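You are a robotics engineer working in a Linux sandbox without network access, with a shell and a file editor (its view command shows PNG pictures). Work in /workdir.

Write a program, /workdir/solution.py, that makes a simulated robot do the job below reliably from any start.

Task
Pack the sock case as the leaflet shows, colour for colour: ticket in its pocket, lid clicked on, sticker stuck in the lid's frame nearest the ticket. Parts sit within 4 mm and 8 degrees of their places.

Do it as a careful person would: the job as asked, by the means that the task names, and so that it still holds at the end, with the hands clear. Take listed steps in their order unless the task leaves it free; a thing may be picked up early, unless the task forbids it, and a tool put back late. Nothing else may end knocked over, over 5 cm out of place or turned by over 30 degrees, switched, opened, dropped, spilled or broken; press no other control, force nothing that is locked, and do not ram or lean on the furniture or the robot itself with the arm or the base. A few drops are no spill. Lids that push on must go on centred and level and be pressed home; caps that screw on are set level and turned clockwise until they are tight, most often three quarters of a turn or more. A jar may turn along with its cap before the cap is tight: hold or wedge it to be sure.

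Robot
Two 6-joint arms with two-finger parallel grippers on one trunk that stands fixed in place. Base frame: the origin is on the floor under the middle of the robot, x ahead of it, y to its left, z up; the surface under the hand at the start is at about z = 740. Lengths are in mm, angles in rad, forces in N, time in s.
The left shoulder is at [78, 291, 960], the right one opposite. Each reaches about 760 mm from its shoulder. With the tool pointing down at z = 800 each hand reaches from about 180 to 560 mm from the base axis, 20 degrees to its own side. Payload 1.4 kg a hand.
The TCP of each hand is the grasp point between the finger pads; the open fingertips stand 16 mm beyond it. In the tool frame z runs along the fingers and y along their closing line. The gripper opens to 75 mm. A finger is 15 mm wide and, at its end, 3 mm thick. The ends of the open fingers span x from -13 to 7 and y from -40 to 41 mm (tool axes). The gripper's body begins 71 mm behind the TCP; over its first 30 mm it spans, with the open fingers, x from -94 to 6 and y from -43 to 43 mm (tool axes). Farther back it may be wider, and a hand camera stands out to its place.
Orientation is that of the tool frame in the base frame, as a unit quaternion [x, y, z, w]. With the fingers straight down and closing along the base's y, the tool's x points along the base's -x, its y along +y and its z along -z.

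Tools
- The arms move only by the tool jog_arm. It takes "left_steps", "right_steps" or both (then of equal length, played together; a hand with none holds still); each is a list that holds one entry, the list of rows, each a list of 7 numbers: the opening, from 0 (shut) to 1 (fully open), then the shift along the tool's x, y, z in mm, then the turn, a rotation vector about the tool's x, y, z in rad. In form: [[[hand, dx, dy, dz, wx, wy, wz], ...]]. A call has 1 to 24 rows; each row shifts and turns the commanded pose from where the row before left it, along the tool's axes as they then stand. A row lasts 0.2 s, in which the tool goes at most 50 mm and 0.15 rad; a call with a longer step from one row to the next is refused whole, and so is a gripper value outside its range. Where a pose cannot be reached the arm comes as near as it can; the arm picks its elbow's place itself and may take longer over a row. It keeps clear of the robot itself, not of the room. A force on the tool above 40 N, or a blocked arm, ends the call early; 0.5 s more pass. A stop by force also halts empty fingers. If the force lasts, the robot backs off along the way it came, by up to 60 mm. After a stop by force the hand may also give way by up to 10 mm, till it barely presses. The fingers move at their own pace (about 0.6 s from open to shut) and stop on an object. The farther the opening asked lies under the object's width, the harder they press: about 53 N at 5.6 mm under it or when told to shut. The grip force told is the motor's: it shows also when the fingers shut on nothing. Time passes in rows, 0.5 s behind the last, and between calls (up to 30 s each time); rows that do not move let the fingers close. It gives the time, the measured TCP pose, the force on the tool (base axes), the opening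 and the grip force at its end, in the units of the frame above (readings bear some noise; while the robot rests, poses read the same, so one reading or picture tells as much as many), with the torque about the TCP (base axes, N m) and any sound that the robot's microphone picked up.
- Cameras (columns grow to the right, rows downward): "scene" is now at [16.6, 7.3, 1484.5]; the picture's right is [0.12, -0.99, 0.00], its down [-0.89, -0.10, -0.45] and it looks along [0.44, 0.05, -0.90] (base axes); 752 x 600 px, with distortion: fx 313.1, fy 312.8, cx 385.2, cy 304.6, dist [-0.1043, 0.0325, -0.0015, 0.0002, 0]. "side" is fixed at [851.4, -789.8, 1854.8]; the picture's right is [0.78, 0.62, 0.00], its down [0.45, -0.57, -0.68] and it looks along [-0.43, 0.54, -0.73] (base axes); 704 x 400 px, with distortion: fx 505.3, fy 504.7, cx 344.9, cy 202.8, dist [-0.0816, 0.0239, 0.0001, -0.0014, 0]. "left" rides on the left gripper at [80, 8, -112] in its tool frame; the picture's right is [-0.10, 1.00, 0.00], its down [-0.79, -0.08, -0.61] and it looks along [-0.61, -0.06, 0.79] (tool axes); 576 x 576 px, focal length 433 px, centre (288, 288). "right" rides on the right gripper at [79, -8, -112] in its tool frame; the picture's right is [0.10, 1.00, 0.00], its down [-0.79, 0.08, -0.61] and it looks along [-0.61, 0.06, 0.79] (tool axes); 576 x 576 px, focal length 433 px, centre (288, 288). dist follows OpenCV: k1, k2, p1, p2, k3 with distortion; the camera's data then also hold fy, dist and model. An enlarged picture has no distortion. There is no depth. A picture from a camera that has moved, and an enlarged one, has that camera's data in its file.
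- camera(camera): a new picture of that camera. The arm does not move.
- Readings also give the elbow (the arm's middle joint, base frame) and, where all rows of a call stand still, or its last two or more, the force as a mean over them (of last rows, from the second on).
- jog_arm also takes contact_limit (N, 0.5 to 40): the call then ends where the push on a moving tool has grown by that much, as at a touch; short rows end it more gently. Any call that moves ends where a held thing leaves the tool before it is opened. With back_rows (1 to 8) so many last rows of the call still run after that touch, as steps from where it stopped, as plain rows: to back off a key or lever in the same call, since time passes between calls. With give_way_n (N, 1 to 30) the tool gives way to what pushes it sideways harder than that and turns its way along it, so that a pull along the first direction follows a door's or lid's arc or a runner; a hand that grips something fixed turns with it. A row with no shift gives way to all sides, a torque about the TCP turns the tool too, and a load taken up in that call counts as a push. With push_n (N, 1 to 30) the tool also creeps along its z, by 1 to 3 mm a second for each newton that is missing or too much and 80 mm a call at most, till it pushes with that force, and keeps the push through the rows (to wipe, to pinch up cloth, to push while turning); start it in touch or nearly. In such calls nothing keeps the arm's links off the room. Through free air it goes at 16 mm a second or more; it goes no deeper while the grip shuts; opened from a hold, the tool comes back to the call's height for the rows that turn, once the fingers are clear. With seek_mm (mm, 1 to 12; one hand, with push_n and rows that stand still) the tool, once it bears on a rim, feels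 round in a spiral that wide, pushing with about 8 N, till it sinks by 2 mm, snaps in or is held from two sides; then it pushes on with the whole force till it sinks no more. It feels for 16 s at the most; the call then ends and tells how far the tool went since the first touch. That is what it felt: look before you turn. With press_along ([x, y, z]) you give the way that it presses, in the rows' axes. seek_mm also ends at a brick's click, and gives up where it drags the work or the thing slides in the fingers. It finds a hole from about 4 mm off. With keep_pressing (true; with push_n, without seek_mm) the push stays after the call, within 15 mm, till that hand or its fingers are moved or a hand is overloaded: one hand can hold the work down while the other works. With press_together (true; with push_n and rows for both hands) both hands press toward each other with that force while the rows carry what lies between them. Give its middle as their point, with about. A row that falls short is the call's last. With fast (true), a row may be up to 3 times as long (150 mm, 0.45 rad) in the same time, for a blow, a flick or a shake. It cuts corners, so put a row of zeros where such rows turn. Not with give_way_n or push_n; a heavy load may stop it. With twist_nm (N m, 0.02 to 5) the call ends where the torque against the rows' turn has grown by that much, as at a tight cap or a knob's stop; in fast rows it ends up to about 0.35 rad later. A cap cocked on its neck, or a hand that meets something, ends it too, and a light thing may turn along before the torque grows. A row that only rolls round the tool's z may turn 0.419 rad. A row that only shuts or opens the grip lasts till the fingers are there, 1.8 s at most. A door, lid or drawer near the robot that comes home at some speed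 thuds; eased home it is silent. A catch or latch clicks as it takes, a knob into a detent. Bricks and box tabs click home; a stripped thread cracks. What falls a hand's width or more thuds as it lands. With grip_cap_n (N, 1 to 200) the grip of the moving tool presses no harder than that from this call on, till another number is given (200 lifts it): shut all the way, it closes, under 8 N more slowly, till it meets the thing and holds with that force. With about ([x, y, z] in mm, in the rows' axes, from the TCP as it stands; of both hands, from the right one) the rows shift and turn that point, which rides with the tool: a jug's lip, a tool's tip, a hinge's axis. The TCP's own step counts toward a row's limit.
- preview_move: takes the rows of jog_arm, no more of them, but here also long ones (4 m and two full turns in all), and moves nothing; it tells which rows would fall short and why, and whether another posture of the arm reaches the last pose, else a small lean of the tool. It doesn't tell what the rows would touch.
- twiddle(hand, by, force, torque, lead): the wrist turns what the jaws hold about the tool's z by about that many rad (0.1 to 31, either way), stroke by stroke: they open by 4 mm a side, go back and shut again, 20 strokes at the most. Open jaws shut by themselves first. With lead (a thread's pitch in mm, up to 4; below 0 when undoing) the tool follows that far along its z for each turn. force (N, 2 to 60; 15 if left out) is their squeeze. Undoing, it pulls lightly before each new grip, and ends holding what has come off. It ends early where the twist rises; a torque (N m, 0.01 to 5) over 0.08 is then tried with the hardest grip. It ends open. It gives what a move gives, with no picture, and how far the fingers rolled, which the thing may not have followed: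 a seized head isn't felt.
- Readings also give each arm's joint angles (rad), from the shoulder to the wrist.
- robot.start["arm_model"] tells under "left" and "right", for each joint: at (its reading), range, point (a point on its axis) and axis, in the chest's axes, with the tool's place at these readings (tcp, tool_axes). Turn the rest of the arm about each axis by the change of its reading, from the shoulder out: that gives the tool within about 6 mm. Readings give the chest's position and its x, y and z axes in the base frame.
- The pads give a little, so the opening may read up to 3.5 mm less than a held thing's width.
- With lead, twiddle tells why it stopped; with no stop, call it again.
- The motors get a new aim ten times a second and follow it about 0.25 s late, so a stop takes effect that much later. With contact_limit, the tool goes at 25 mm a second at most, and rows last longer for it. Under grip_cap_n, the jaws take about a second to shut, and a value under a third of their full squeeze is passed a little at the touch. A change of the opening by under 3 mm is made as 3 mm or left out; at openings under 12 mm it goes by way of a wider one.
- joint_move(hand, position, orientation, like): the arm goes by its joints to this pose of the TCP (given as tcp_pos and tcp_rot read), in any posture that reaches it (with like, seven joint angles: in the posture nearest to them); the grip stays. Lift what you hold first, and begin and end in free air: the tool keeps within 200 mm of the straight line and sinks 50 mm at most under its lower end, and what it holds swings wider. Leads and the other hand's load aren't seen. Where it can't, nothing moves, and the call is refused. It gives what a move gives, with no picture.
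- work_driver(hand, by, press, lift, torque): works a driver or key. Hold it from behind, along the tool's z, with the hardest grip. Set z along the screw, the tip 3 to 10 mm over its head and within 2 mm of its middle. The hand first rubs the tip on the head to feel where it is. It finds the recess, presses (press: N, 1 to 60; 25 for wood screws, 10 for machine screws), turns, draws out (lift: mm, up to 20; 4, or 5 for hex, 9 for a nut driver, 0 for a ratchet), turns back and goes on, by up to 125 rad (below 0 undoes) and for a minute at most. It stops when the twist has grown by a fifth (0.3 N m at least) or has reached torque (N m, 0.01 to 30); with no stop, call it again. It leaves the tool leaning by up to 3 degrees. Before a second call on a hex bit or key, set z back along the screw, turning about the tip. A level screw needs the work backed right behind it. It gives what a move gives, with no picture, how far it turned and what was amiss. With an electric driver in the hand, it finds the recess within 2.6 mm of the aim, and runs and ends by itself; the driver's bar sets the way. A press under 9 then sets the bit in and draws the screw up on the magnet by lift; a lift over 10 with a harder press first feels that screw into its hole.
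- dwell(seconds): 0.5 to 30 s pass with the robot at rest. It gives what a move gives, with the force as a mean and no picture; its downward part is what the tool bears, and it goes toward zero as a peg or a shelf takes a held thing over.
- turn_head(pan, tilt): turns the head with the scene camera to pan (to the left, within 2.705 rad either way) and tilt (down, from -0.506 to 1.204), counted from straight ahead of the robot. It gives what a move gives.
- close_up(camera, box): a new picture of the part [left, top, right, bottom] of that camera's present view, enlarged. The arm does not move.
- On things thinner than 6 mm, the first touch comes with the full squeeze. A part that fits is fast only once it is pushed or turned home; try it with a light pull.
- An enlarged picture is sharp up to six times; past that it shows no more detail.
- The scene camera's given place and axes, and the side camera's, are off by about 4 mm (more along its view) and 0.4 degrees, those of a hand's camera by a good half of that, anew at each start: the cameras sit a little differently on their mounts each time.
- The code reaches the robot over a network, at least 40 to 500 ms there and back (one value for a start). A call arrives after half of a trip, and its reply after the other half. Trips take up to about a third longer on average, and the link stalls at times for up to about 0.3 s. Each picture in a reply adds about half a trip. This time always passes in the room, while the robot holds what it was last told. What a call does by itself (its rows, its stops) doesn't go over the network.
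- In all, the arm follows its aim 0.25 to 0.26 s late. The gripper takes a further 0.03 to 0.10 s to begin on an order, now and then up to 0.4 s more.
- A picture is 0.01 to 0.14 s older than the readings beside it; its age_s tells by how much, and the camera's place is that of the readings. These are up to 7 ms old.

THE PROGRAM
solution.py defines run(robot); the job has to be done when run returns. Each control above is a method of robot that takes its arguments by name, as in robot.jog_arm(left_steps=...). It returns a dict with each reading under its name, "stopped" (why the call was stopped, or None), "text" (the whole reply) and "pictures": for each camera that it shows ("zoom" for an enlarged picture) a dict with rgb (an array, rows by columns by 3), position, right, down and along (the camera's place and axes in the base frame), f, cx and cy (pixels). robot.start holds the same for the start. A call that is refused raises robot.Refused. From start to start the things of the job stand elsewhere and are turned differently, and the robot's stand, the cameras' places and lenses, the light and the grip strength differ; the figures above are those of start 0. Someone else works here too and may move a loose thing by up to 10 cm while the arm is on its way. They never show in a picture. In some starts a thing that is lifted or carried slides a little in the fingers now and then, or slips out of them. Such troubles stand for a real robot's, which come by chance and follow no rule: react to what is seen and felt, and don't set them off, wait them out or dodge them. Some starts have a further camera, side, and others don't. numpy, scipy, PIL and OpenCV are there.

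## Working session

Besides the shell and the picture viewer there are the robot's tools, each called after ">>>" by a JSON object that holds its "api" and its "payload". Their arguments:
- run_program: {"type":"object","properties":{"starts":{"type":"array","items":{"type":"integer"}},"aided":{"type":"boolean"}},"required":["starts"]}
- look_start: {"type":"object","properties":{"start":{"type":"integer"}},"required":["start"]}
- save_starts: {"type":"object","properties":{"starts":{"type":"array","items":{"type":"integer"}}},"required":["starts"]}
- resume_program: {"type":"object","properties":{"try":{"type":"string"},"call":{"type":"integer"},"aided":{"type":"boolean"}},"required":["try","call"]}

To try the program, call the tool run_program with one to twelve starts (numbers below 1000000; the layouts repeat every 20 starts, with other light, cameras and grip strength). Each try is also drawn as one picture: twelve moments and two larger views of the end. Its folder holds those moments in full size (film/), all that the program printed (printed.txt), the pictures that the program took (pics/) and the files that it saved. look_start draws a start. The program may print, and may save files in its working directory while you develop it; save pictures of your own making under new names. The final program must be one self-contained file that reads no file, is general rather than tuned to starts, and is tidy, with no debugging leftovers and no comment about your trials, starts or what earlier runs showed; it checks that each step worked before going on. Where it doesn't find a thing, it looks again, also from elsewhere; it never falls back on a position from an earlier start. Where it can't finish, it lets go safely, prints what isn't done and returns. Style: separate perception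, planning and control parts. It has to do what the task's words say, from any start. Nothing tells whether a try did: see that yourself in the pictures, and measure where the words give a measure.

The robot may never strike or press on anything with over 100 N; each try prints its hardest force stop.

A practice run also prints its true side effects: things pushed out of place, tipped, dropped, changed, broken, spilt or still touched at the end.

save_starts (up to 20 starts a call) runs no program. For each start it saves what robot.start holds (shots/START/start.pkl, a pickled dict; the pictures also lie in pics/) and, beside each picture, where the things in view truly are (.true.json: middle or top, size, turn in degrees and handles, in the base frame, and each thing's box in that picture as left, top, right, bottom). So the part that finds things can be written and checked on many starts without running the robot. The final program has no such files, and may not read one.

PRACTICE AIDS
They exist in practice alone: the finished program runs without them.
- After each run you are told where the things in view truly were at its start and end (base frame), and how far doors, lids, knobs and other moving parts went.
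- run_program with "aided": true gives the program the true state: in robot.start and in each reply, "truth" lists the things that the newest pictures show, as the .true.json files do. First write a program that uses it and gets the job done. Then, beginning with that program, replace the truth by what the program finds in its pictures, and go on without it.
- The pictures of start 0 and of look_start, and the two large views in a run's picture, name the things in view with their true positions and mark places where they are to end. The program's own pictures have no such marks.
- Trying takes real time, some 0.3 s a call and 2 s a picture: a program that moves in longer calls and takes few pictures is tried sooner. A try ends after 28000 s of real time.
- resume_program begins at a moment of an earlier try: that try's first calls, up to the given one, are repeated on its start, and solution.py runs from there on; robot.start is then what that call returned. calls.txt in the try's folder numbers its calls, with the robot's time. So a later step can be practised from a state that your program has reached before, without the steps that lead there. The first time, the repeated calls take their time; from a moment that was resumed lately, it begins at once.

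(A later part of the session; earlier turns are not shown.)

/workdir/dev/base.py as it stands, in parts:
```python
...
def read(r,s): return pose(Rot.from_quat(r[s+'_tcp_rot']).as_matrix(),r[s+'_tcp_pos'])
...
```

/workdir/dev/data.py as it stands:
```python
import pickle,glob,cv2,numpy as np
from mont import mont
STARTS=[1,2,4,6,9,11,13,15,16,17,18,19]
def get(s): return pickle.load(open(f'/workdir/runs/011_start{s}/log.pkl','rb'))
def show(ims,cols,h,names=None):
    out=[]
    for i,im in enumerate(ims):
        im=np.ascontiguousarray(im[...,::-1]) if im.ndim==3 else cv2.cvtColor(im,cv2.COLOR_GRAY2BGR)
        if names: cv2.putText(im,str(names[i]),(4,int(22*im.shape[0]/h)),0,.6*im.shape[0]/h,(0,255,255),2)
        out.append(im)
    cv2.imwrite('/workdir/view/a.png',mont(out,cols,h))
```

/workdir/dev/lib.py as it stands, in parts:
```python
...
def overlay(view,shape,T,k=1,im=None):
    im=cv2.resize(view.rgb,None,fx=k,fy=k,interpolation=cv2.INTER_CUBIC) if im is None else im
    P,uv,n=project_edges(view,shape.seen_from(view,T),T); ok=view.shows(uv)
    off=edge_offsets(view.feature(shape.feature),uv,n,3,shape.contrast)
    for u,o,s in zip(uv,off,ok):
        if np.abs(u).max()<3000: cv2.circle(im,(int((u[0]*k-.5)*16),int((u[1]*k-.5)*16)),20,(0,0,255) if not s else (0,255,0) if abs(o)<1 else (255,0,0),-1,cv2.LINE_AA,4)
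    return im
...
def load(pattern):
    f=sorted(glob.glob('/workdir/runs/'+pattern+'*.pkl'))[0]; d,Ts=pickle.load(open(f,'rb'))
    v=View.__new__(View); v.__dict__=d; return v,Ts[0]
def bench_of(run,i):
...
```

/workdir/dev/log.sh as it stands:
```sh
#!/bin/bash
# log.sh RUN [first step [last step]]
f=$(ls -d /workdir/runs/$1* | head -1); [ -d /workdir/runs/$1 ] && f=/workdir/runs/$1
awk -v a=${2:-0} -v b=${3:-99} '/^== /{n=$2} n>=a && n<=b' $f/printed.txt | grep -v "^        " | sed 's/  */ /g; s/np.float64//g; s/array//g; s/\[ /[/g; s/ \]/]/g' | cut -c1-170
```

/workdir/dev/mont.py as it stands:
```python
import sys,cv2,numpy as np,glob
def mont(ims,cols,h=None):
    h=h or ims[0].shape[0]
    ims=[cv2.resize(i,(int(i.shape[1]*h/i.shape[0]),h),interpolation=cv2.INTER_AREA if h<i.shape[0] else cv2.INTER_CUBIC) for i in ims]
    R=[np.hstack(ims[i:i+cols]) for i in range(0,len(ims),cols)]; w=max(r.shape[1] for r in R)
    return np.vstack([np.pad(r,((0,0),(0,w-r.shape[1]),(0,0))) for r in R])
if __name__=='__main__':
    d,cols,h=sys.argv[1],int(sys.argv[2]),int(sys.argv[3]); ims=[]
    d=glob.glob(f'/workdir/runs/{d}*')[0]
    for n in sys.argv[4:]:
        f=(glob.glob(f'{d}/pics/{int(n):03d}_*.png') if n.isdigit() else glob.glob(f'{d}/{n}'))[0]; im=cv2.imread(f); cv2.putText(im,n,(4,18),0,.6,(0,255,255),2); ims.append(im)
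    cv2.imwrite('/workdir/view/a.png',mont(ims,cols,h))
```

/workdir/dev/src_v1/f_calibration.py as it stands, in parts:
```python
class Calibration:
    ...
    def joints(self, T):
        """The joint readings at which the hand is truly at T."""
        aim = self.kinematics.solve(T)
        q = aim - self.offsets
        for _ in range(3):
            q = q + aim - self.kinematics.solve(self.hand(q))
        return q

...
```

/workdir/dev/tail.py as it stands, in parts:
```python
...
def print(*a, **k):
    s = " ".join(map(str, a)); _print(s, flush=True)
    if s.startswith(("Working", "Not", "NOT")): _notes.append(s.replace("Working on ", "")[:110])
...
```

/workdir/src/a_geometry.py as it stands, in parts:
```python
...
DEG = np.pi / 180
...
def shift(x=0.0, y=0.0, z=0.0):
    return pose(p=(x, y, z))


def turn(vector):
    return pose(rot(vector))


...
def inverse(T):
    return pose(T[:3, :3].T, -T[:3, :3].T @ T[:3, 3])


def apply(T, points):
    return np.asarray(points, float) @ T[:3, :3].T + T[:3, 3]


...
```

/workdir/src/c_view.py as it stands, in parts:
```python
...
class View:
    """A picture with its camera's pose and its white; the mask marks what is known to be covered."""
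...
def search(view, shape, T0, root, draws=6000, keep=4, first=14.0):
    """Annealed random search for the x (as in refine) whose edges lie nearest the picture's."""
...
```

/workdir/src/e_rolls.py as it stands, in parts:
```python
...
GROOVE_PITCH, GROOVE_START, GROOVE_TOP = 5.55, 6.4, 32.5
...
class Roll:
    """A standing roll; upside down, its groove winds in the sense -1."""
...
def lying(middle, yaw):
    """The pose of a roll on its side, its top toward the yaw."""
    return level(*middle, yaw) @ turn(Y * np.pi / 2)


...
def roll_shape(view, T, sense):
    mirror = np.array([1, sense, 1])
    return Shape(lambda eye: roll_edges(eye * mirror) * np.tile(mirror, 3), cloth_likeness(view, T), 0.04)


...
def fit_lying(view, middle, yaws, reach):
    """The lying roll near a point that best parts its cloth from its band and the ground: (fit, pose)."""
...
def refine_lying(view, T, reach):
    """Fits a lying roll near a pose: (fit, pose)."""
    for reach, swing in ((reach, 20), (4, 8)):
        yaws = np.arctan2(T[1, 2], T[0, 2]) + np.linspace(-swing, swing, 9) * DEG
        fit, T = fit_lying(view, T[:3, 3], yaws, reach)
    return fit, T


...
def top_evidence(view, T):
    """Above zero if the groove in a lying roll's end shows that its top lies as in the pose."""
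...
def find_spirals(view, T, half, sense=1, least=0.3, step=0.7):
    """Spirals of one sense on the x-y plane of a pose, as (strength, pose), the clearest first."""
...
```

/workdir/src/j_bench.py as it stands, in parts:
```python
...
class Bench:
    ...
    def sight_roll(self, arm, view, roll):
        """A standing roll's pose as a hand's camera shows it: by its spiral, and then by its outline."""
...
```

```bash
cd /workdir && for d in runs/03[3689]_start*; do r=$(basename $d); echo "$r $(dev/log.sh $r 19 19 | grep -E '^ at |plan|^ settle' | awk '/plan/{printf "%s%s ", $3,$6} /^ settle/{s=$3} /^ at /{gsub(/[\[\]]/,""); if (($5>8)||($5<-8)) {gsub(/\[/,"",s); printf "| s%s x%s h%s ", s, $2,$4} else if ($4<20) printf "(%s) ", $2}')"; done | grep '|'
```

```text
036_start61 right25 | s-0.5 x5.4 h23.3 | s0.4 x0.5 h23.4 (0.5) (0.9) 
036_start71 right5 | s0.5 x-0.4 h26.3 | s-0.1 x3.1 h26.8 | s-0.4 x2.2 h20.7 (0.) (-0.1) 
036_start72 right10 | s0.4 x1.7 h18.2 (1.4) (1.5) 
036_start73 right20 | s0.2 x-0.5 h16.9 (-2.3) (-0.8) 
036_start74 right5 | s-0.3 x-0. h19.2 (-1.) (-1.) 
036_start78 right20 | s-0.4 x1.4 h20.9 (0.6) (0.5) 
038_start62 right15 | s0.4 x0.1 h20.1 (-1.5) (-0.6) 
038_start63 right5 | s-0.5 x-0.3 h16. (-0.8) (-1.1) 
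038_start64 right5 | s-0. x-0.2 h16.7 (0.) (-0.1) 
038_start69 right15 | s-0. x0.6 h16.5 (1.1) (1.5) 
038_start76 right5 | s1.7 x0.6 h25.7 | s-0.3 x2.9 h24.8 | s-0.1 x1.2 h24.5 | s-0.4 x0.6 h15.9 (-0.1) (-0.4) 
038_start79 right5 | s0.2 x-0.6 h17.4 (-0.4) (-0.) 
038_start95 right10 | s-0.3 x-2.1 h17.2 (-0.5) (-0.3) 
038_start97 right5 | s-0.3 x0.6 h26.3 | s0.2 x3.4 h18. (0.7) (0.6) 
039_start60 right5 | s0.5 x1.1 h23.9 | s-0.4 x5.2 h24.7 | s0. x6.5 h24.3 | s-0. x-0.8 h17. (0.4) (0.3) 
039_start65 right5 | s-0.1 x-2. h15. (0.) (-0.8) 
039_start66 right0 | s-0.3 x0.3 h25.7 | s0.2 x2. h26.4 | s-0.5 x-1.3 h16.6 (-2.8) (-2.3) 
039_start67 right5 | s0.4 x-0.9 h17.5 (-1.4) (-1.1) 
039_start68 right10 right20 | s-0.5 x2.6 h26.5 | s0.3 x2.1 h26.5 | s0.3 x-0. h26.5 | s0.2 x3.2 h26. | s-0. x3.3 h26.1 | s0.2 x-0.6 h18.3 (-1.5) (-2.) 
039_start70 right5 | s0.9 x1.8 h25.4 | s0. x2.1 h24.3 | s0.1 x-1.7 h16.4 (-2.5) (-2.2) 
039_start81 right25 | s-0.4 x5.9 h25.5 | s0.2 x0.1 h18.5 (-1.9) (-0.5) 
```

```bash
cd /workdir && dev/log.sh 039_start81 21 21 | grep -v "find \|pressed" | cut -c1-130 | head -40; for d in runs/03[689]_start*; do r=$(basename $d); echo "$r $(dev/log.sh $r 21 21 | grep -E '^ sticker \[|sight sticker| gap ' | head -3 | cut -c1-60| tr '\n' ' ')"; done; ls runs/039_start81 | grep -i 'stick.*png\|sth.*png'
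```

```text
== 21 the sticker stuck in its frame 1512.0
 sticker [-17.5 38.1 50.5 0. 0. 0.]
 sight sticker 1.0 85 [-5.2 -0.3 3.6 -0.3 -0.2 -0.1]
 settle 1 [-0.1 -0.5 -0.3 0.1 -0.3 0.4]
 gap 0.0 [1.7 1.4 -1. -0.1 0.6 -0.1]
 sight lid 0.68 78 [-2.6 -2.5 2.4 -0.7 0. -0.1]
 sticker off 0.28 21 [0.6 -7.3 0. 0. -0. -0.3] [-0. -4.2 23.7 30.1 -0.1 0.1]
Working on the sticker stuck in its frame: the sticker isn't seen in the hand
 sight lid 0.64 64 [-3.2 -3.6 2.8 -0.8 -0. -0.2]
 sticker off 0.25 19 [1. -6.9 0. -0. 0. -0.] [-0.3 -4.7 23.7 30.3 -0.1 -0.2]
Working on the sticker stuck in its frame: the sticker isn't seen in the hand
 sticker [-17. 25.3 50.5 0. 0. -0.3]
 sight sticker 0.74 65 [-5.1 0.2 4.9 -0.2 -0.3 -0.3]
 settle 2 [1. -0. 0.5 0.1 -0. 0.4]
 gap 0.5 [-1.2 0.8 -1.3 0.5 0.1 -0.1]
 sight lid 0.67 82 [-3.3 -2.6 2. -0.7 0.2 -0.2]
 sticker off 0.68 51 [-2.5 -1.3 0. -0. -0. -3.] [0.7 -5.1 24.7 30. -0.6 0.]
 settle 2 [0.5 -0.2 0.8 -0. -0.6 0.2]
 lying [1.2 -0.6 0.2 0. -0.3 -0.2]
 sticker off 0.76 28 [1.1 -1.1 0. -0. -0. -0.1] [0. 0. 0. 0. 0. 0.]
 plan fingertips onto the sticker right 1.0 pitch 25
 settle 1 [-0.8 1.4 0.9 0. 0.2 -0.1]
 holding [-1.3 -0.6 -0.4] [3.3 -0.8 9.4]
 sticker 1.0 [0.3 -1.1 0. -0. -0. -0.2]
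 plan fingertips onto the sticker left 1.0 pitch 15
 sight lid 0.7 120 [-0.7 -2.1 2.1 -0. -0. -0.]
 sticker 1.0 [0.3 -1.1 0. -0. -0. -0.2]
The case is packed.
a teal roll in its cell: the left hand's camera doesn't show the teal roll where it should be
the sticker stuck in its frame: the sticker isn't seen in the hand
the sticker stuck in its frame: the sticker isn't seen in the hand
036_start61  sticker [-17.4 37.9 50.5 0. 0. -0.]  sight sticker 1.0 86 [-3.3 -1.1 3.1 -0. -0.3 0.3]  gap 0.4 [-1. -0. 0.9 0.4 -0.1 0.3] 
036_start71  sticker [-16.9 38.2 50.5 0. 0. -0.1]  sight sticker 1.0 85 [-3.2 0.3 3.9 -0.3 -0.3 0.3]  gap 0.4 [-2.9 0.4 1.8 -0. -0.3 0.] 
036_start72  sticker [-17.1 38. 50.5 0. 0. 0.1]  sight sticker 1.0 88 [-4.7 -0.9 4.8 -0.1 -0.5 0.3]  gap 0.4 [1.4 0.9 0.6 -0.1 0.4 -0.3] 
036_start73  sticker [-17.3 38.2 50.5 0. 0. -0.]  sight sticker 1.0 86 [-2.5 0.6 2. -0.1 -0. 0.2]  gap 0.4 [4.1 -2. 0.4 1.2 0.9 -0.2] 
036_start74  sticker [-17. 38.2 50.5 0. 0. -0.]  sight sticker 1.0 88 [-3.7 -0.1 3.1 -0.3 -0.1 0.4]  gap 0.4 [-1.3 -0.4 -0.4 0.1 -0.2 0.1] 
036_start75 
036_start77 
036_start78  sticker [-17.4 38. 50.5 0. 0. -0.1]  sight sticker 1.0 88 [-3.9 1. 2.8 -0.2 -0.1 -0.1]  gap 0.4 [-2.8 0.3 -1.1 0.2 -0.3 0.1] 
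038_start62  sticker [-17.2 37.7 50.5 0. 0. 0.]  sight sticker 1.0 88 [-4.1 1.8 2.6 -0.2 -0. 0.1]  gap 0.3 [-0.9 -3.1 -3.2 0.8 -0.4 0.2] 
038_start63  sticker [-17.3 38.1 50.5 0. 0. -0.1]  sight sticker 1.0 85 [-3.2 -0.3 3.1 -0.2 -0.2 0.3]  gap 0.4 [0.8 0.6 1.5 0. 0.3 0.] 
038_start64  sticker [-17.3 38. 50.5 0. 0. 0.1]  sight sticker 1.0 85 [-2.8 0.7 4. -0.3 -0.2 0.2]  gap 0.3 [2.6 1. 0. -0.2 0.1 0.1] 
038_start69  sticker [-17.1 38.1 50.5 0. 0. -0.1]  sight sticker 1.0 88 [-3.5 1. 3.5 -0.3 -0.1 -0.]  gap 0.3 [-1.2 -0.4 -2.5 0.2 -0.1 -0.] 
038_start76  sticker [-17.3 37.9 50.5 0. 0. -0.]  sight sticker 1.0 87 [-3.3 0.1 2.1 -0.2 -0.2 0.4]  gap 0.3 [-1.1 -0.2 -1.8 0.1 0.2 0.] 
038_start79  sticker [-17.3 37.8 50.5 0. 0. -0.2]  sight sticker 1.0 88 [-5.3 -0.7 3.6 -0.3 -0.5 0.4]  gap 0.4 [-0.9 0.3 1. -0.5 0.1 0.1] 
038_start95  sticker [-17.2 37.8 50.5 0. 0. -0.1]  sight sticker 1.0 85 [-4. 1.4 2.1 0. -0.1 0.3]  gap 0.3 [-0.9 -3.1 0.8 0.6 -0.1 0.2] 
038_start97  sticker [-17.5 38. 50.5 0. 0. 0.1]  sight sticker 1.0 88 [-2.6 0.7 2.8 -0.2 -0.1 0.2]  gap 0.3 [0.6 -0.3 -0.2 0.2 0.2 -0.2] 
039_start60  sticker [-17.3 37.9 50.5 0. 0. -0.2]  sight sticker 1.0 87 [-2.8 -1.3 2.4 -0.1 -0.3 0.5]  gap 0.3 [0.7 -2.7 1.3 1. 0.2 0.5] 
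039_start65  sticker [-17.1 38.2 50.5 0. 0. -0.1]  sight sticker 1.0 86 [-3.5 -2.3 3.6 -0.2 -0.5 0.3]  gap 0.3 [-3.2 -5.1 -4.1 1.1 -0.5 0.4] 
039_start66  sticker [-17.1 37.8 50.5 0. 0. -0.]  sight sticker 1.0 87 [-5.6 0.1 2.5 -0.2 -0.3 0.3]  gap 0.4 [-2.2 -0.5 -4.4 0. -0.4 0.3] 
039_start67  sticker [-17.4 38. 50.5 0. 0. -0.1]  sight sticker 1.0 85 [-3.4 -0.5 3.1 -0.3 -0.2 0.2]  gap 0.4 [3.3 1.8 0.9 0.2 0.3 0.1] 
039_start68  sticker [-17.3 37.8 50.5 0. 0. 0.]  sight sticker 1.0 85 [-3.5 -0.1 3.4 -0.3 -0.1 0.1]  gap 0.6 [-1.6 -3. -2.8 0.9 -0.6 0.2] 
039_start70  sticker [-17.2 38. 50.5 0. 0. -0.1]  sight sticker 1.0 87 [-2.6 0.4 2.5 -0.2 -0.2 0.3]  gap 0.3 [-1. -1.4 0.2 0.3 0.2 0.4] 
039_start81  sticker [-17.5 38.1 50.5 0. 0. 0.]  sight sticker 1.0 85 [-5.2 -0.3 3.6 -0.3 -0.2 -0.1]  gap 0.0 [1.7 1.4 -1. -0.1 0.6 -0.1] 
039_start98 
d004_sticker's block.png
d172_sticker's block.png
d173_sticker.png
d175_stheld.png
d178_stheld.png
d180_sticker's block.png
d181_sticker.png
d183_stheld.png
d184_stheld.png
```

```bash
cd /workdir && python3 dev/mont.py 039_start81 2 520 'd172*png' 'd173*png' 'd180*png' 'd181*png'
```

```text
(no output)
```

View /workdir/view/a.png

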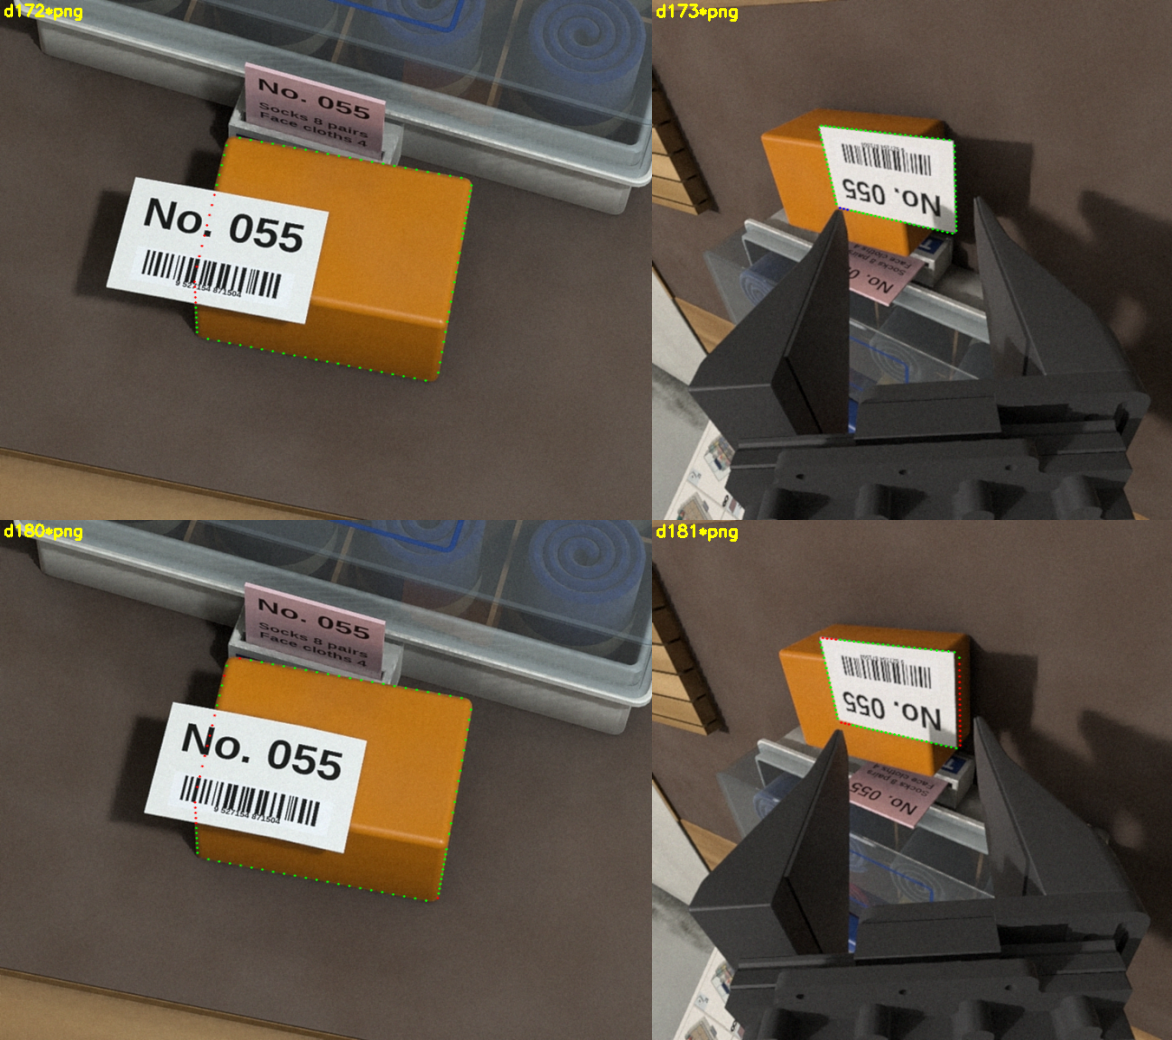

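```bash
cd /workdir && cat src/b_kinematics.py; for r in runs/*start98 runs/*start78 runs/*start58 runs/*start38 runs/*start18; do echo "## $r"; grep -n -A14 -m1 "  lying" $r/printed.txt 2>/dev/null | cut -c1-150; done | head -120
```

```text
class Kinematics:
    """Closed-form model of an arm, in the right arm's sense of joint angles; it takes arrays too."""

    SHOULDER, UPPER, WRIST = 20.0, 264.2, 74.1
    FOREARM = np.array([-60.2, 0.0, 244.9])
    HAND = np.array([44.1, 0.0, 166.4])
    BEND = np.arctan2(-FOREARM[0], FOREARM[2])

    def __init__(self, model):
        self.base = np.array([60.0, np.sign(model["point"][0][1]) * 300.0, 960.0])
        self.limits = np.array(model["range"])[[0, 1, 3, 4, 5, 6]] - np.c_[[0, 0, 0, 0, 1, 0]] * np.pi / 2
        if self.base[1] > 0:
            self.limits[[0, 4, 5]] = -self.limits[[0, 4, 5], ::-1]
        self.limits[2, 0] = self.BEND + 0.27

    def links(self, q):
        offsets = (self.base, X * self.SHOULDER, Z * self.UPPER, self.FOREARM, Z * self.WRIST, 0 * Z)
        planes = ((0, 1), (2, 0), (2, 0), (2, 0), (1, 2), (0, 1))
        T, frames = np.eye(4), []
        for offset, (i, j), angle in zip(offsets, planes, np.moveaxis(q, -1, 0)):
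            step = np.tile(pose(p=offset), angle.shape + (1, 1))
            step[..., i, i] = step[..., j, j] = np.cos(angle)
            step[..., j, i], step[..., i, j] = np.sin(angle), -np.sin(angle)
            T = T @ step
            frames.append(T)
        return frames

    def forward(self, q):
        return self.links(q)[-1] @ pose(p=self.HAND)

    def jacobian(self, q, point=(0, 0, 0)):
        """Twist of the tool, about a point of the tool, for each joint."""
        frames = self.links(q)
        at = frames[-1] @ np.r_[self.HAND + point, 1]
        axes = np.stack([T[..., :3, k] for T, k in zip(frames, (2, 1, 1, 1, 0, 2))], -1)
        levers = np.stack([at[..., :3] - T[..., :3, 3] for T in frames], -1)
        return np.concatenate([np.cross(axes, levers, axis=-2), axes], -2)

    def solve(self, T):
        """Joint angles for a pose; out of reach the elbow lies straight."""
        R = T[..., :3, :3]
        wrist = T[..., :3, 3] - R @ self.HAND - self.base
        swing = np.arctan2(wrist[..., 1], wrist[..., 0])
        c, s = np.cos(swing)[..., None], np.sin(swing)[..., None]
        outward, sideways = c * R[..., 0, :] + s * R[..., 1, :], c * R[..., 1, :] - s * R[..., 0, :]
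        lean = np.arctan2(outward[..., 2], R[..., 2, 2]) % (2 * np.pi)
        r = np.hypot(wrist[..., 0], wrist[..., 1]) - self.SHOULDER - self.WRIST * np.sin(lean)
        h = wrist[..., 2] - self.WRIST * np.cos(lean)
        a, b = self.UPPER, np.linalg.norm(self.FOREARM)
        fold = np.arccos(np.clip((r * r + h * h - a * a - b * b) / (2 * a * b), -1, 1))
        shoulder = np.arctan2(r, h) - np.arctan2(b * np.sin(fold), a + b * np.cos(fold))
        elbow = fold + self.BEND
        return np.stack([swing, shoulder, elbow, lean - shoulder - elbow,
                         np.arcsin(np.clip(-sideways[..., 2], -1, 1)),
                         np.arctan2(sideways[..., 0], sideways[..., 1])], -1)

    def readings(self, q):
        """Joint angles as the robot gives them."""
        q = q * ((-1, 1, 1, 1, -1, -1) if self.base[1] > 0 else 1)
        return [*q[:2].tolist(), 0.0, *(q[2:] + (0, 0, np.pi / 2, 0)).tolist()]

    def spare_reach(self, q):
        """How much farther the wrist can go from the shoulder."""
        length = self.UPPER + np.linalg.norm(self.FOREARM)
        return length * (np.cos((self.limits[2, 0] - self.BEND) / 2) - np.cos((q[..., 2] - self.BEND) / 2))

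    def room(self, q):
        """The least distance of any joint from its limits."""
        return np.minimum(q - self.limits[:, 0], self.limits[:, 1] - q).min(-1)


## runs/039_start98
270:  lying 0.8481661677360535 [727.9 533.9 763.5]
271-  top -0.30243045818364084 -0.005181874984678259
272-  plan yellow roll left 1.0 pitch 30
273-   sight yellow roll 0.75 0.64 [-1.83 -0.52 -1.28] [-3.19 -0.09 -1.33]
274-     settle 0 [ 1.3  2.1 -0.8 -0.2 -0.1  0. ]
275-     settle 2 [ 0.7  0.  -1.3  0.2  0.1 -0.2]
276-   gap 46.4 [-1.4 -0.1  1.  -0.1 -0.2  0.2]
277-   down [ 3.5 -0.1 -1.9 -0.4 -0.6  0.3] [-0.9 -0.5  3. ]
278-  rolls [('yel', 350, 250), ('red', 497, 475), ('yel', 349, 462), ('red', 516, 357), ('blu', 421, 522), ('blu', 516, 275), ('bla', 432, 273), ('bl
279-  rolls [('yel', 350, 250), ('red', 497, 475), ('red', 516, 357), ('yel', 349, 462), ('bla', 432, 273), ('blu', 516, 275), ('blu', 421, 522), ('bl
280-  lying 0.8479752540588379 [727.9 533.8 763.5]
281-  top -0.29485851113628353 0.0001501614014839392
282-  plan lying white roll left 0.1 pitch 50
283-   sight 0.7279627323150635 [ 0.   0.9 -5.1  1.7 -0.  -0. ]
284-     settle 1 [ 4.7 -0.3  1.  -0.1  0.5  0.2]
## runs/036_start78
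275:  lying 0.8546357750892639 [720.9 522.9 763.5]
276-  top -0.3028630079068307 -0.10546924045492623
277-  plan yellow roll left 1.0 pitch 30
278-   sight yellow roll 0.72 0.62 [ 2.   -0.34  0.75] [ 2.1   0.5  -0.46]
279-     settle 0 [ 0.3 -0.3  1.1  0.   0.1 -0.2]
280-     settle 0 [ 1.5  0.3  1.  -0.1  0.5 -0.2]
281-   gap 46.4 [-1.6 -1.3 -0.1  0.3 -0.5  0.1]
282-   ! stopped in row 8 (left hand): the held thing left the tool; the commanded pose is now the measured one
283-Working on a white roll stood up: the left arm was stopped: stopped in row 8 (left hand): the held thing left the tool; the commanded pose is now 
284-  rolls [('blu', 414, 510), ('bla', 426, 262), ('blu', 510, 264), ('yel', 343, 450), ('red', 510, 346), ('red', 491, 463), ('bla', 606, 264), ('ye
285-  lying 0.8509706258773804 [720.9 522.9 763.5]
286-  top -0.30346100347453675 -0.08675455173871116
287-  plan yellow roll left 1.0 pitch 30
288-   sight yellow roll 0.75 0.66 [ 2.02 -0.7   0.55] [ 2.08  0.14 -0.94]
289-     settle 0 [ 3.   0.8  1.6  0.   0.3 -0.1]
## runs/032_start58
223:  lying 0.8568874597549438 [720.2 519.4 763.5]
224-  top -0.29635554594943964 -0.14475547252283127
225-  plan yellow roll left 1.0 pitch 30
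226-   sight yellow roll 0.73 0.6 [ 3.49 -2.82 -0.18] [ 3.37 -1.79 -1.05]
227-     settle 0 [ 2.1 -1.6  0.5  0.   0.5  0.2]
228-     settle 1 [-1.1 -0.5 -0.1  0.1  0.1 -0.4]
229-   gap 46.2 [ 1.4  0.4  1.6 -0.1 -0.1  0.4]
230-   down [-0.9 -0.2 -1.5  0.1 -0.1 -0.2] [-0.6  1.   3.3]
231-  rolls [('yel', 342, 228), ('red', 490, 460), ('bla', 605, 261), ('yel', 342, 447), ('blu', 496, 287), ('blu', 413, 508), ('bla', 425, 259), ('re
232-  rolls [('yel', 342, 228), ('red', 490, 460), ('yel', 342, 447), ('bla', 605, 261), ('blu', 496, 287), ('blu', 413, 508), ('bla', 425, 259), ('re
233-  lying 0.8535556793212891 [720.3 519.5 763.5]
234-  top -0.29961181343158977 -0.13648770299140145
235-  plan lying white roll left 0.24 pitch 50
236-Working on a white roll stood up: the left arm can't reach there
237-  rolls [('yel', 342, 228), ('red', 490, 460), ('yel', 342, 447), ('bla', 605, 261), ('blu', 496, 287), ('blu', 413, 507), ('bla', 425, 259), ('re
## runs/035_start58
9:  lying 0.8506848812103271 [720.3 519.5 763.5]
10-  top -0.2876149144636046 -0.15373591185620722
11-  plan yellow roll left 1.0 pitch 30
12-   sight yellow roll 0.76 0.58 [ 3.14 -2.76 -0.34] [ 3.34 -1.78 -1.6 ]
13-     settle 0 [ 1.5 -0.5  1.8  0.1  0.4  0.1]
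14-     settle 0 [-1.2  0.3 -0.7 -0.1 -0.6  0.1]
15-   gap 46.2 [ 2.5 -0.7  2.6  0.3  0.4 -0.1]
16-   down [ 1.  -2.2 -1.8 -0.  -0.2  0.2] [-0.5 -1.5  2.6]
17-  rolls [('yel', 344, 232), ('red', 490, 460), ('yel', 342, 447), ('bla', 605, 261), ('blu', 496, 287), ('blu', 413, 508), ('bla', 425, 259), ('red
18-  rolls [('yel', 344, 232), ('red', 490, 460), ('yel', 342, 447), ('bla', 605, 261), ('blu', 413, 508), ('blu', 496, 287), ('bla', 425, 258), ('red
19-  lying 0.846738874912262 [720.3 519.5 763.5]
20-  top -0.29881652042214624 -0.14097564637760063
21-  plan lying white roll left 0.19 pitch 50
22-   sight 0.7791365385055542 [ 0.  -2.3  2.   1.6 -0.  -0. ] to [357.5 341.8 772.5 -23.5  87.8  23.5]
23-     settle 0 [ 1.3 -0.1  0.3 -0.   0.7  0.1]
## runs/031_start38
387:  lying 0.8552676439285278 [724.2 525.5 763.5]
388-  top 0.311741840876701 0.06747015372393445
389-  plan lying white roll left 0.19 pitch 50
390-   sight 0.8148684501647949 [ 0.  -0.7 -1.1  2.1  0.  -0. ] to [414.  373.2 772.5  46.7  80.9 -46.7]
391-     settle 0 [ 0.9 -1.1 -0.2  0.5 -0.1  0. ]
392-     settle 0 [ 1.9 -1.2  0.8  0.4 -0.1  0.2]
393-   gap 48.8 [-1.8  0.6 -0.2 -0.1  0.  -0.3]
394-   down [ 1.7 -0.4  1.1  0.2  0.3 -0.4] [-1.6  1.2  3.3]
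395-  rolls []
396-  lying 0.9051167964935303 [412.7 371.  772.5]
397-  top -0.0364942400233893 -0.019589311355092176
398-  plan lying white roll left -5.86 pitch 170
399-Working on a white roll stood up: no hand can move the lying white roll
400-  lying 0.9056986570358276 [412.7 371.1 772.5]
401-  top -0.017021651499882662 -0.015384218202447814
## runs/011_start18
```

```bash
cd /workdir && sed -n 282,330p runs/039_start98/printed.txt | grep -v "  rolls" | cut -c1-170; echo; grep -A12 -m1 "plan lying" runs/036_start78/printed.txt | grep -v "  rolls"| cut -c1-150; cat dev/t43.py; python3 dev/mont.py 039_start98 3 500 'd084*png' 'd085*png' 'd086*png'
```

```text
  plan lying white roll left 0.1 pitch 50
   sight 0.7279627323150635 [ 0.   0.9 -5.1  1.7 -0.  -0. ]
     settle 1 [ 4.7 -0.3  1.  -0.1  0.5  0.2]
     settle 0 [-0.5 -0.3  0.9 -0.2 -0.1  0.2]
   gap 0.8 [ 3.1  1.3  0.6  0.   0.3 -0.3]
Working on a white roll stood up: the fingers missed the lying white roll
  lying 0.8065261840820312 [755.4 546.5 763.5]
  top 0.030660150721952217 -0.01428181812062812
  plan lying white roll left -2.13 pitch 0
Working on a white roll stood up: no hand can move the lying white roll
  lying 0.8071944117546082 [755.3 546.5 763.5]
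  top 0.0392735997226179 -0.014774083106369407
  plan lying white roll left -2.13 pitch 0
Working on a white roll stood up: no hand can move the lying white roll
  lying 0.8192352652549744 [755.4 546.4 763.5]
  top 0.04389947289076496 -0.007638352007986238
  plan lying white roll left -2.13 pitch 0
Working on a white roll stood up: no hand can move the lying white roll
  lying 0.8101391196250916 [755.5 546.5 763.5]
  top 0.04042712074516924 -0.0012826428199171902
  plan lying white roll left -2.13 pitch 0
Working on a white roll stood up: no hand can move the lying white roll
  lying 0.8103741407394409 [755.3 546.5 763.5]
  top 0.042573280708833316 -0.0067203869276922235
  plan lying white roll left -2.13 pitch 0
Working on a white roll stood up: no hand can move the lying white roll
  lying 0.805040717124939 [755.4 546.5 763.5]
  top 0.057442518662112974 -0.006938644133135913
  plan lying white roll left -2.13 pitch 0
Working on a white roll stood up: no hand can move the lying white roll
  lying 0.8052997589111328 [755.2 546.5 763.5]
  top 0.0363176732151545 -0.006367229939851643
  plan lying white roll left -2.13 pitch 0
Working on a white roll stood up: no hand can move the lying white roll
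  lying 0.8114853501319885 [755.4 546.5 763.5]
  top 0.04910042186482402 -0.008326051997153167
  plan lying white roll left -2.13 pitch 0
Working on a white roll stood up: no hand can move the lying white roll
== 10 a red roll in its cell 916.9
  find case [528.4  69.8 749.    0.    0.   -8. ] 0.9

  plan lying white roll left 0.21 pitch 50
   sight 0.7746096849441528 [ 0.  -0.7  3.8  1.9 -0.  -0. ]
     settle 0 [-2.2 -1.4  0.1  0.1 -0.3  0.1]
     settle 5 [ 1.  -1.2  0.8 -0.4 -0.6  0.6]
   gap 48.2 [ 5.6 -1.1  0.6  0.6  1.4 -0.7]
   down [ 1.6  0.4 -0.4 -0.2  0.3 -0. ] [ 0.2 -1.2  4.3]
  lying 0.8888760209083557 [359.9 339.4 772.5]
  top 0.2410196312324483 0.12035334936430575
  plan lying white roll left 0.64 pitch 0
   sight 0.8291503190994263 [ 0.  -0.3 -2.6 -0.2  0.   0. ]
     settle 0 [ 0.9  0.9  0.3 -0.2  0.1  0. ]
from lib import *
import glob
np.set_printoptions(suppress=True,precision=2,linewidth=150)
for run,k in (('039_start98',9),('036_start78',9)):
    b=bench_of(run,k)
    f=sorted(glob.glob('/workdir/runs/%s/*lying.pkl'%run))[1]
    d,_=pickle.load(open(f,'rb')); v=View.__new__(View); v.__dict__=d
    fit,T=refine_lying(v,lying((728,528,763.5),-0.1),10); print(fit,T[:3,3],np.degrees(np.arctan2(T[1,2],T[0,2])))
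    arm=b.left; print(arm.kinematics.limits.T, arm.calibration.offsets/DEG)
    for along in (-8,-19,-27):
      for depth in (33,26):
        for pitch in (40,50,55,60):
          for askew in (0,15):
            best=None
            G=T@turn(-Y*np.pi/2)@top_grasp(X*along+Z*ROLL_RADIUS,askew*DEG,pitch*DEG,depth)
            q=arm.calibration.joints(G); q2=arm.calibration.joints(raised(G,48))
            body=apply(G,GRIPPER_BODY)[:,2].min()
            if askew==15 and depth==33 or pitch==50: print(along,depth,pitch,askew,xyt(G)[:3],q,'spare',arm.kinematics.spare_reach(q).round(1),arm.kinematics.spare_reach(q2).round(1),'low',body.round(1))
    break
```

View /workdir/view/a.png

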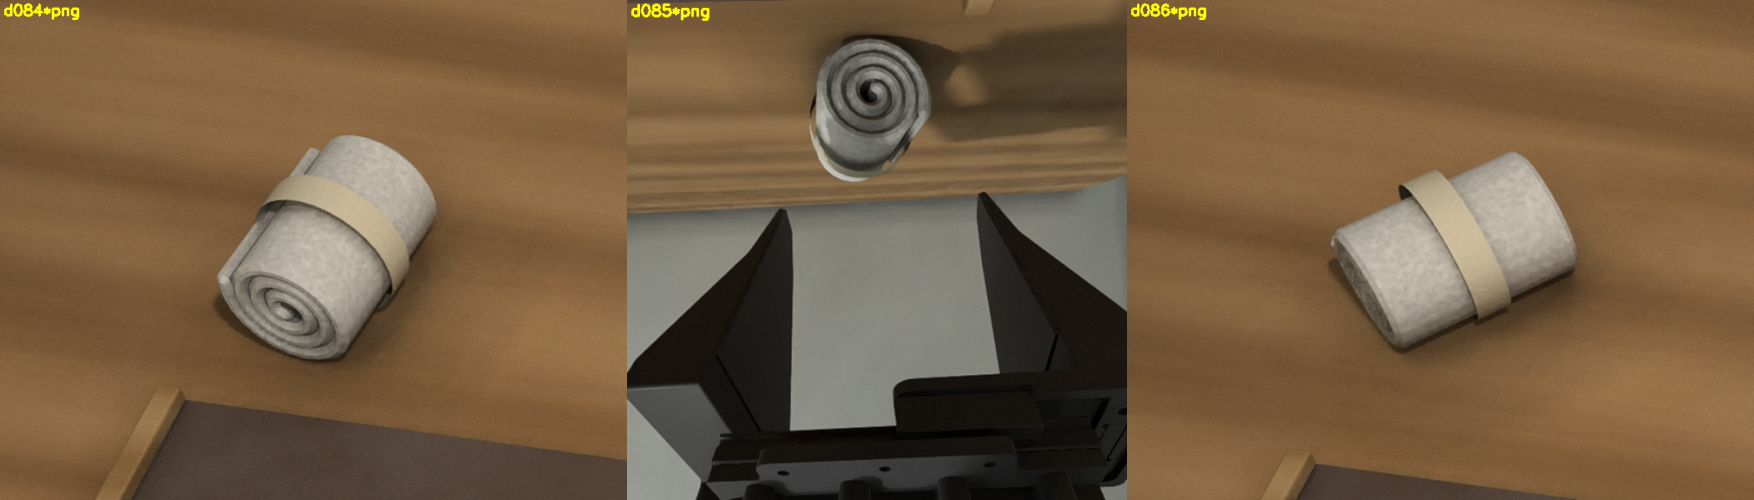

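```bash
cd /workdir/dev && cat > t44.py <<'E'
from lib import *
from mont import mont
import re,os
ims=[]
for d in sorted(glob.glob('/workdir/runs/03[1-9]_start*')):
    run=os.path.basename(d); files=sorted(glob.glob(d+'/d*lying.pkl'))
    if not files or not os.path.exists(d+'/state06.pkl'): continue
    txt=open(d+'/printed.txt').read().split('\n'); k=-1; src=None
    try: b=bench_of(run,6)
    except Exception as e: continue
    for l in txt:
        if l.startswith('  lying ') and '[' in l: p=np.array(re.search(r'\[(.*)\]',l).group(1).split(),float)
        if l.startswith('  top '):
            k+=1; near=files[k]; ev=sum(map(float,l.split()[1:3]))
        if re.match(r'   sight 0\.',l):
            k+=1
            def ld(f):
                v=View.__new__(View); v.__dict__=pickle.load(open(f,'rb'))[0]; return v
            nv,v=ld(near),ld(files[k])
            src=refine_lying(nv,fit_lying(nv,p,np.arange(0,180,12)*DEG,4)[1],4)[1]
            if top_evidence(nv,src)<0: src=src@turn(X*np.pi)
            arm=b.left; arm.q=arm.calibration.joints(v.T@inverse(arm.mount))
            eye=apply(inverse(src),v.eye); facing=np.sign(eye[2])
            end=src@turn(X*np.pi*(facing<0))
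            fit,seen=refine_lying(v,src,18)
            dump=lambda *a:None
            top=end@shift(z=GROOVE_TOP)
            sp=find_spirals(v,top,(14,14),facing,0.3)
            print(run,os.path.basename(files[k])[:4],'eye',eye.round(),'old',round(fit,2),(seen-src)[:3,3],'spiral',[round(s[0],2) for s in sp],end=' ')
            if sp:
                try:
                    T=b.sight_roll(arm,v,Roll('white',end,facing))
                    if eye[2]*facing>np.hypot(*eye[:2]): ims.append(overlay(v,roll_shape(v,T,facing),T)[:330,100:480,::-1])
                except Trouble as t: print(t)
            else: print()
cv2.imwrite('/workdir/view/a.png',mont(ims[:10],5))
E
python3 t44.py 2>&1 | cut -c1-230
```

```text
031_start37 d132 eye [-134.    7. -108.] old 0.82 [-1.39 -2.56  0.  ] spiral [np.float64(0.58)]    sight white roll 0.58 0.58 [-1.03 -2.04 -1.37] [ 0.08 -2.6  -1.7 ]
031_start37 d134 eye [-194.    8.   22.] old 0.94 [-6.62 -7.03  0.  ] spiral [] 
031_start38 d147 eye [ -76.  -35. -165.] old 0.79 [-0.64 -0.48  0.  ] spiral [np.float64(0.71)]    sight white roll 0.45 0.75 [ 2.98 -1.96  1.22] [-1.29 -1.89  3.13]
032_start49 d112 eye [-118.    7. -123.] old 0.78 [ 3.21 -3.9   0.  ] spiral [np.float64(0.67)]    sight white roll 0.5 0.65 [ 2.07 -3.73  0.28] [ 2.93 -3.85 -0.41]
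032_start49 d114 eye [-199.    7.   11.] old 0.95 [-5.1 -4.5  0. ] spiral [] 
032_start56 d102 eye [-111.   10. -132.] old 0.82 [-5.04  0.35  0.  ] spiral [np.float64(0.43)]    sight white roll 0.55 46 [ 2.66  0.92  2.75  0.55 -0.3   0.1 ]
032_start56 d104 eye [-206.    9.   12.] old 0.97 [-8.18 -4.9   0.  ] spiral [] 
032_start56 d106 eye [-200.    8.    9.] old 0.97 [-8.21 -5.46  0.  ] spiral [] 
032_start59 d079 eye [-133.    6. -120.] old 0.84 [-5.48  5.15  0.  ] spiral [np.float64(0.6)]    sight white roll 0.56 0.6 [-2.87  3.26 -1.02] [-3.95  5.8  -1.26]
032_start59 d081 eye [-201.    8.   27.] old 0.79 [-12.94  -0.41   0.  ] spiral [] 
036_start78 d089 eye [ -67.  -30. -168.] old 0.78 [ 4.01 -1.26  0.  ] spiral [np.float64(0.74)]    sight white roll 0.45 0.72 [ 4.41 -2.29  2.52] [ 2.54 -2.35  2.58]
036_start78 d091 eye [-168.    8.  -74.] old 0.83 [-2.3  -1.18  0.  ] spiral [np.float64(0.53)]    sight white roll 0.5 0.54 [-1.57 -0.92 -0.21] [-2.05 -0.34 -0.5 ]
036_start78 d093 eye [-96.  -9. 151.] old 0.46 [-13.92  16.4    0.  ] spiral [np.float64(0.45)]    sight white roll 0.34 36 [ 1.45  6.17 -4.64 -6.04  0.18  0.11]
the left hand's camera doesn't show the white roll where it should be
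036_start78 d094 eye [-225.    1.  129.] old 0.7 [-3.22 -0.54  0.  ] spiral [np.float64(0.55)]    sight white roll 0.46 0.57 [-1.76  0.56 -0.65] [-2.29  0.33 -0.87]
038_start69 d104 eye [-111.    9. -125.] old 0.76 [ 3.11 -3.81  0.  ] spiral [np.float64(0.65)]    sight white roll 0.58 0.67 [ 2.02 -3.51  0.29] [ 3.23 -3.56 -0.92]
038_start69 d106 eye [ -96.    8. -158.] old 0.6 [ 2.4  -3.01  0.  ] spiral [np.float64(0.69)]    sight white roll 0.55 0.7 [ 2.21 -3.    0.36] [ 3.34 -3.24 -0.5 ]
038_start69 d107 eye [-210.   -0. -211.] old 0.82 [ 1.11 -2.33  0.  ] spiral [np.float64(0.61)]    sight white roll 0.64 0.61 [ 1.34 -2.37  0.18] [ 2.7   0.2  -1.86]
038_start69 d109 eye [-193.    8.   10.] old 0.95 [-3.45 -3.61  0.  ] spiral [] 
038_start76 d115 eye [-112.    9. -123.] old 0.83 [-4.79 -1.07  0.  ] spiral [np.float64(0.61)]    sight white roll 0.51 0.61 [-2.72 -1.51 -2.25] [-2.74 -1.44 -2.1 ]
038_start76 d117 eye [-192.    9.   11.] old 0.97 [-7.21 -5.28  0.  ] spiral [] 
038_start79 d080 eye [-127.    4. -121.] old 0.81 [-8.88  5.73  0.  ] spiral [np.float64(0.66)]    sight white roll 0.54 0.65 [-4.59  3.82 -1.9 ] [-5.29  6.36 -2.96]
038_start79 d082 eye [-195.    7.   24.] old 0.76 [-14.8   -0.44   0.  ] spiral [] 
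038_start97 d109 eye [-137.    7. -112.] old 0.83 [ 1.01 -2.27  0.  ] spiral [np.float64(0.61)]    sight white roll 0.65 0.6 [ 0.74 -1.85 -0.11] [ 2.95 -1.9  -2.35]
038_start97 d111 eye [-194.    7.   15.] old 0.92 [-1.66 -2.75  0.  ] spiral [] 
039_start98 d085 eye [ -66.  -32. -172.] old 0.73 [-4.85  1.56  0.  ] spiral [np.float64(0.76)]    sight white roll 0.44 0.75 [ 1.06 -0.63  0.54] [-2.23 -0.03  1.31]
```

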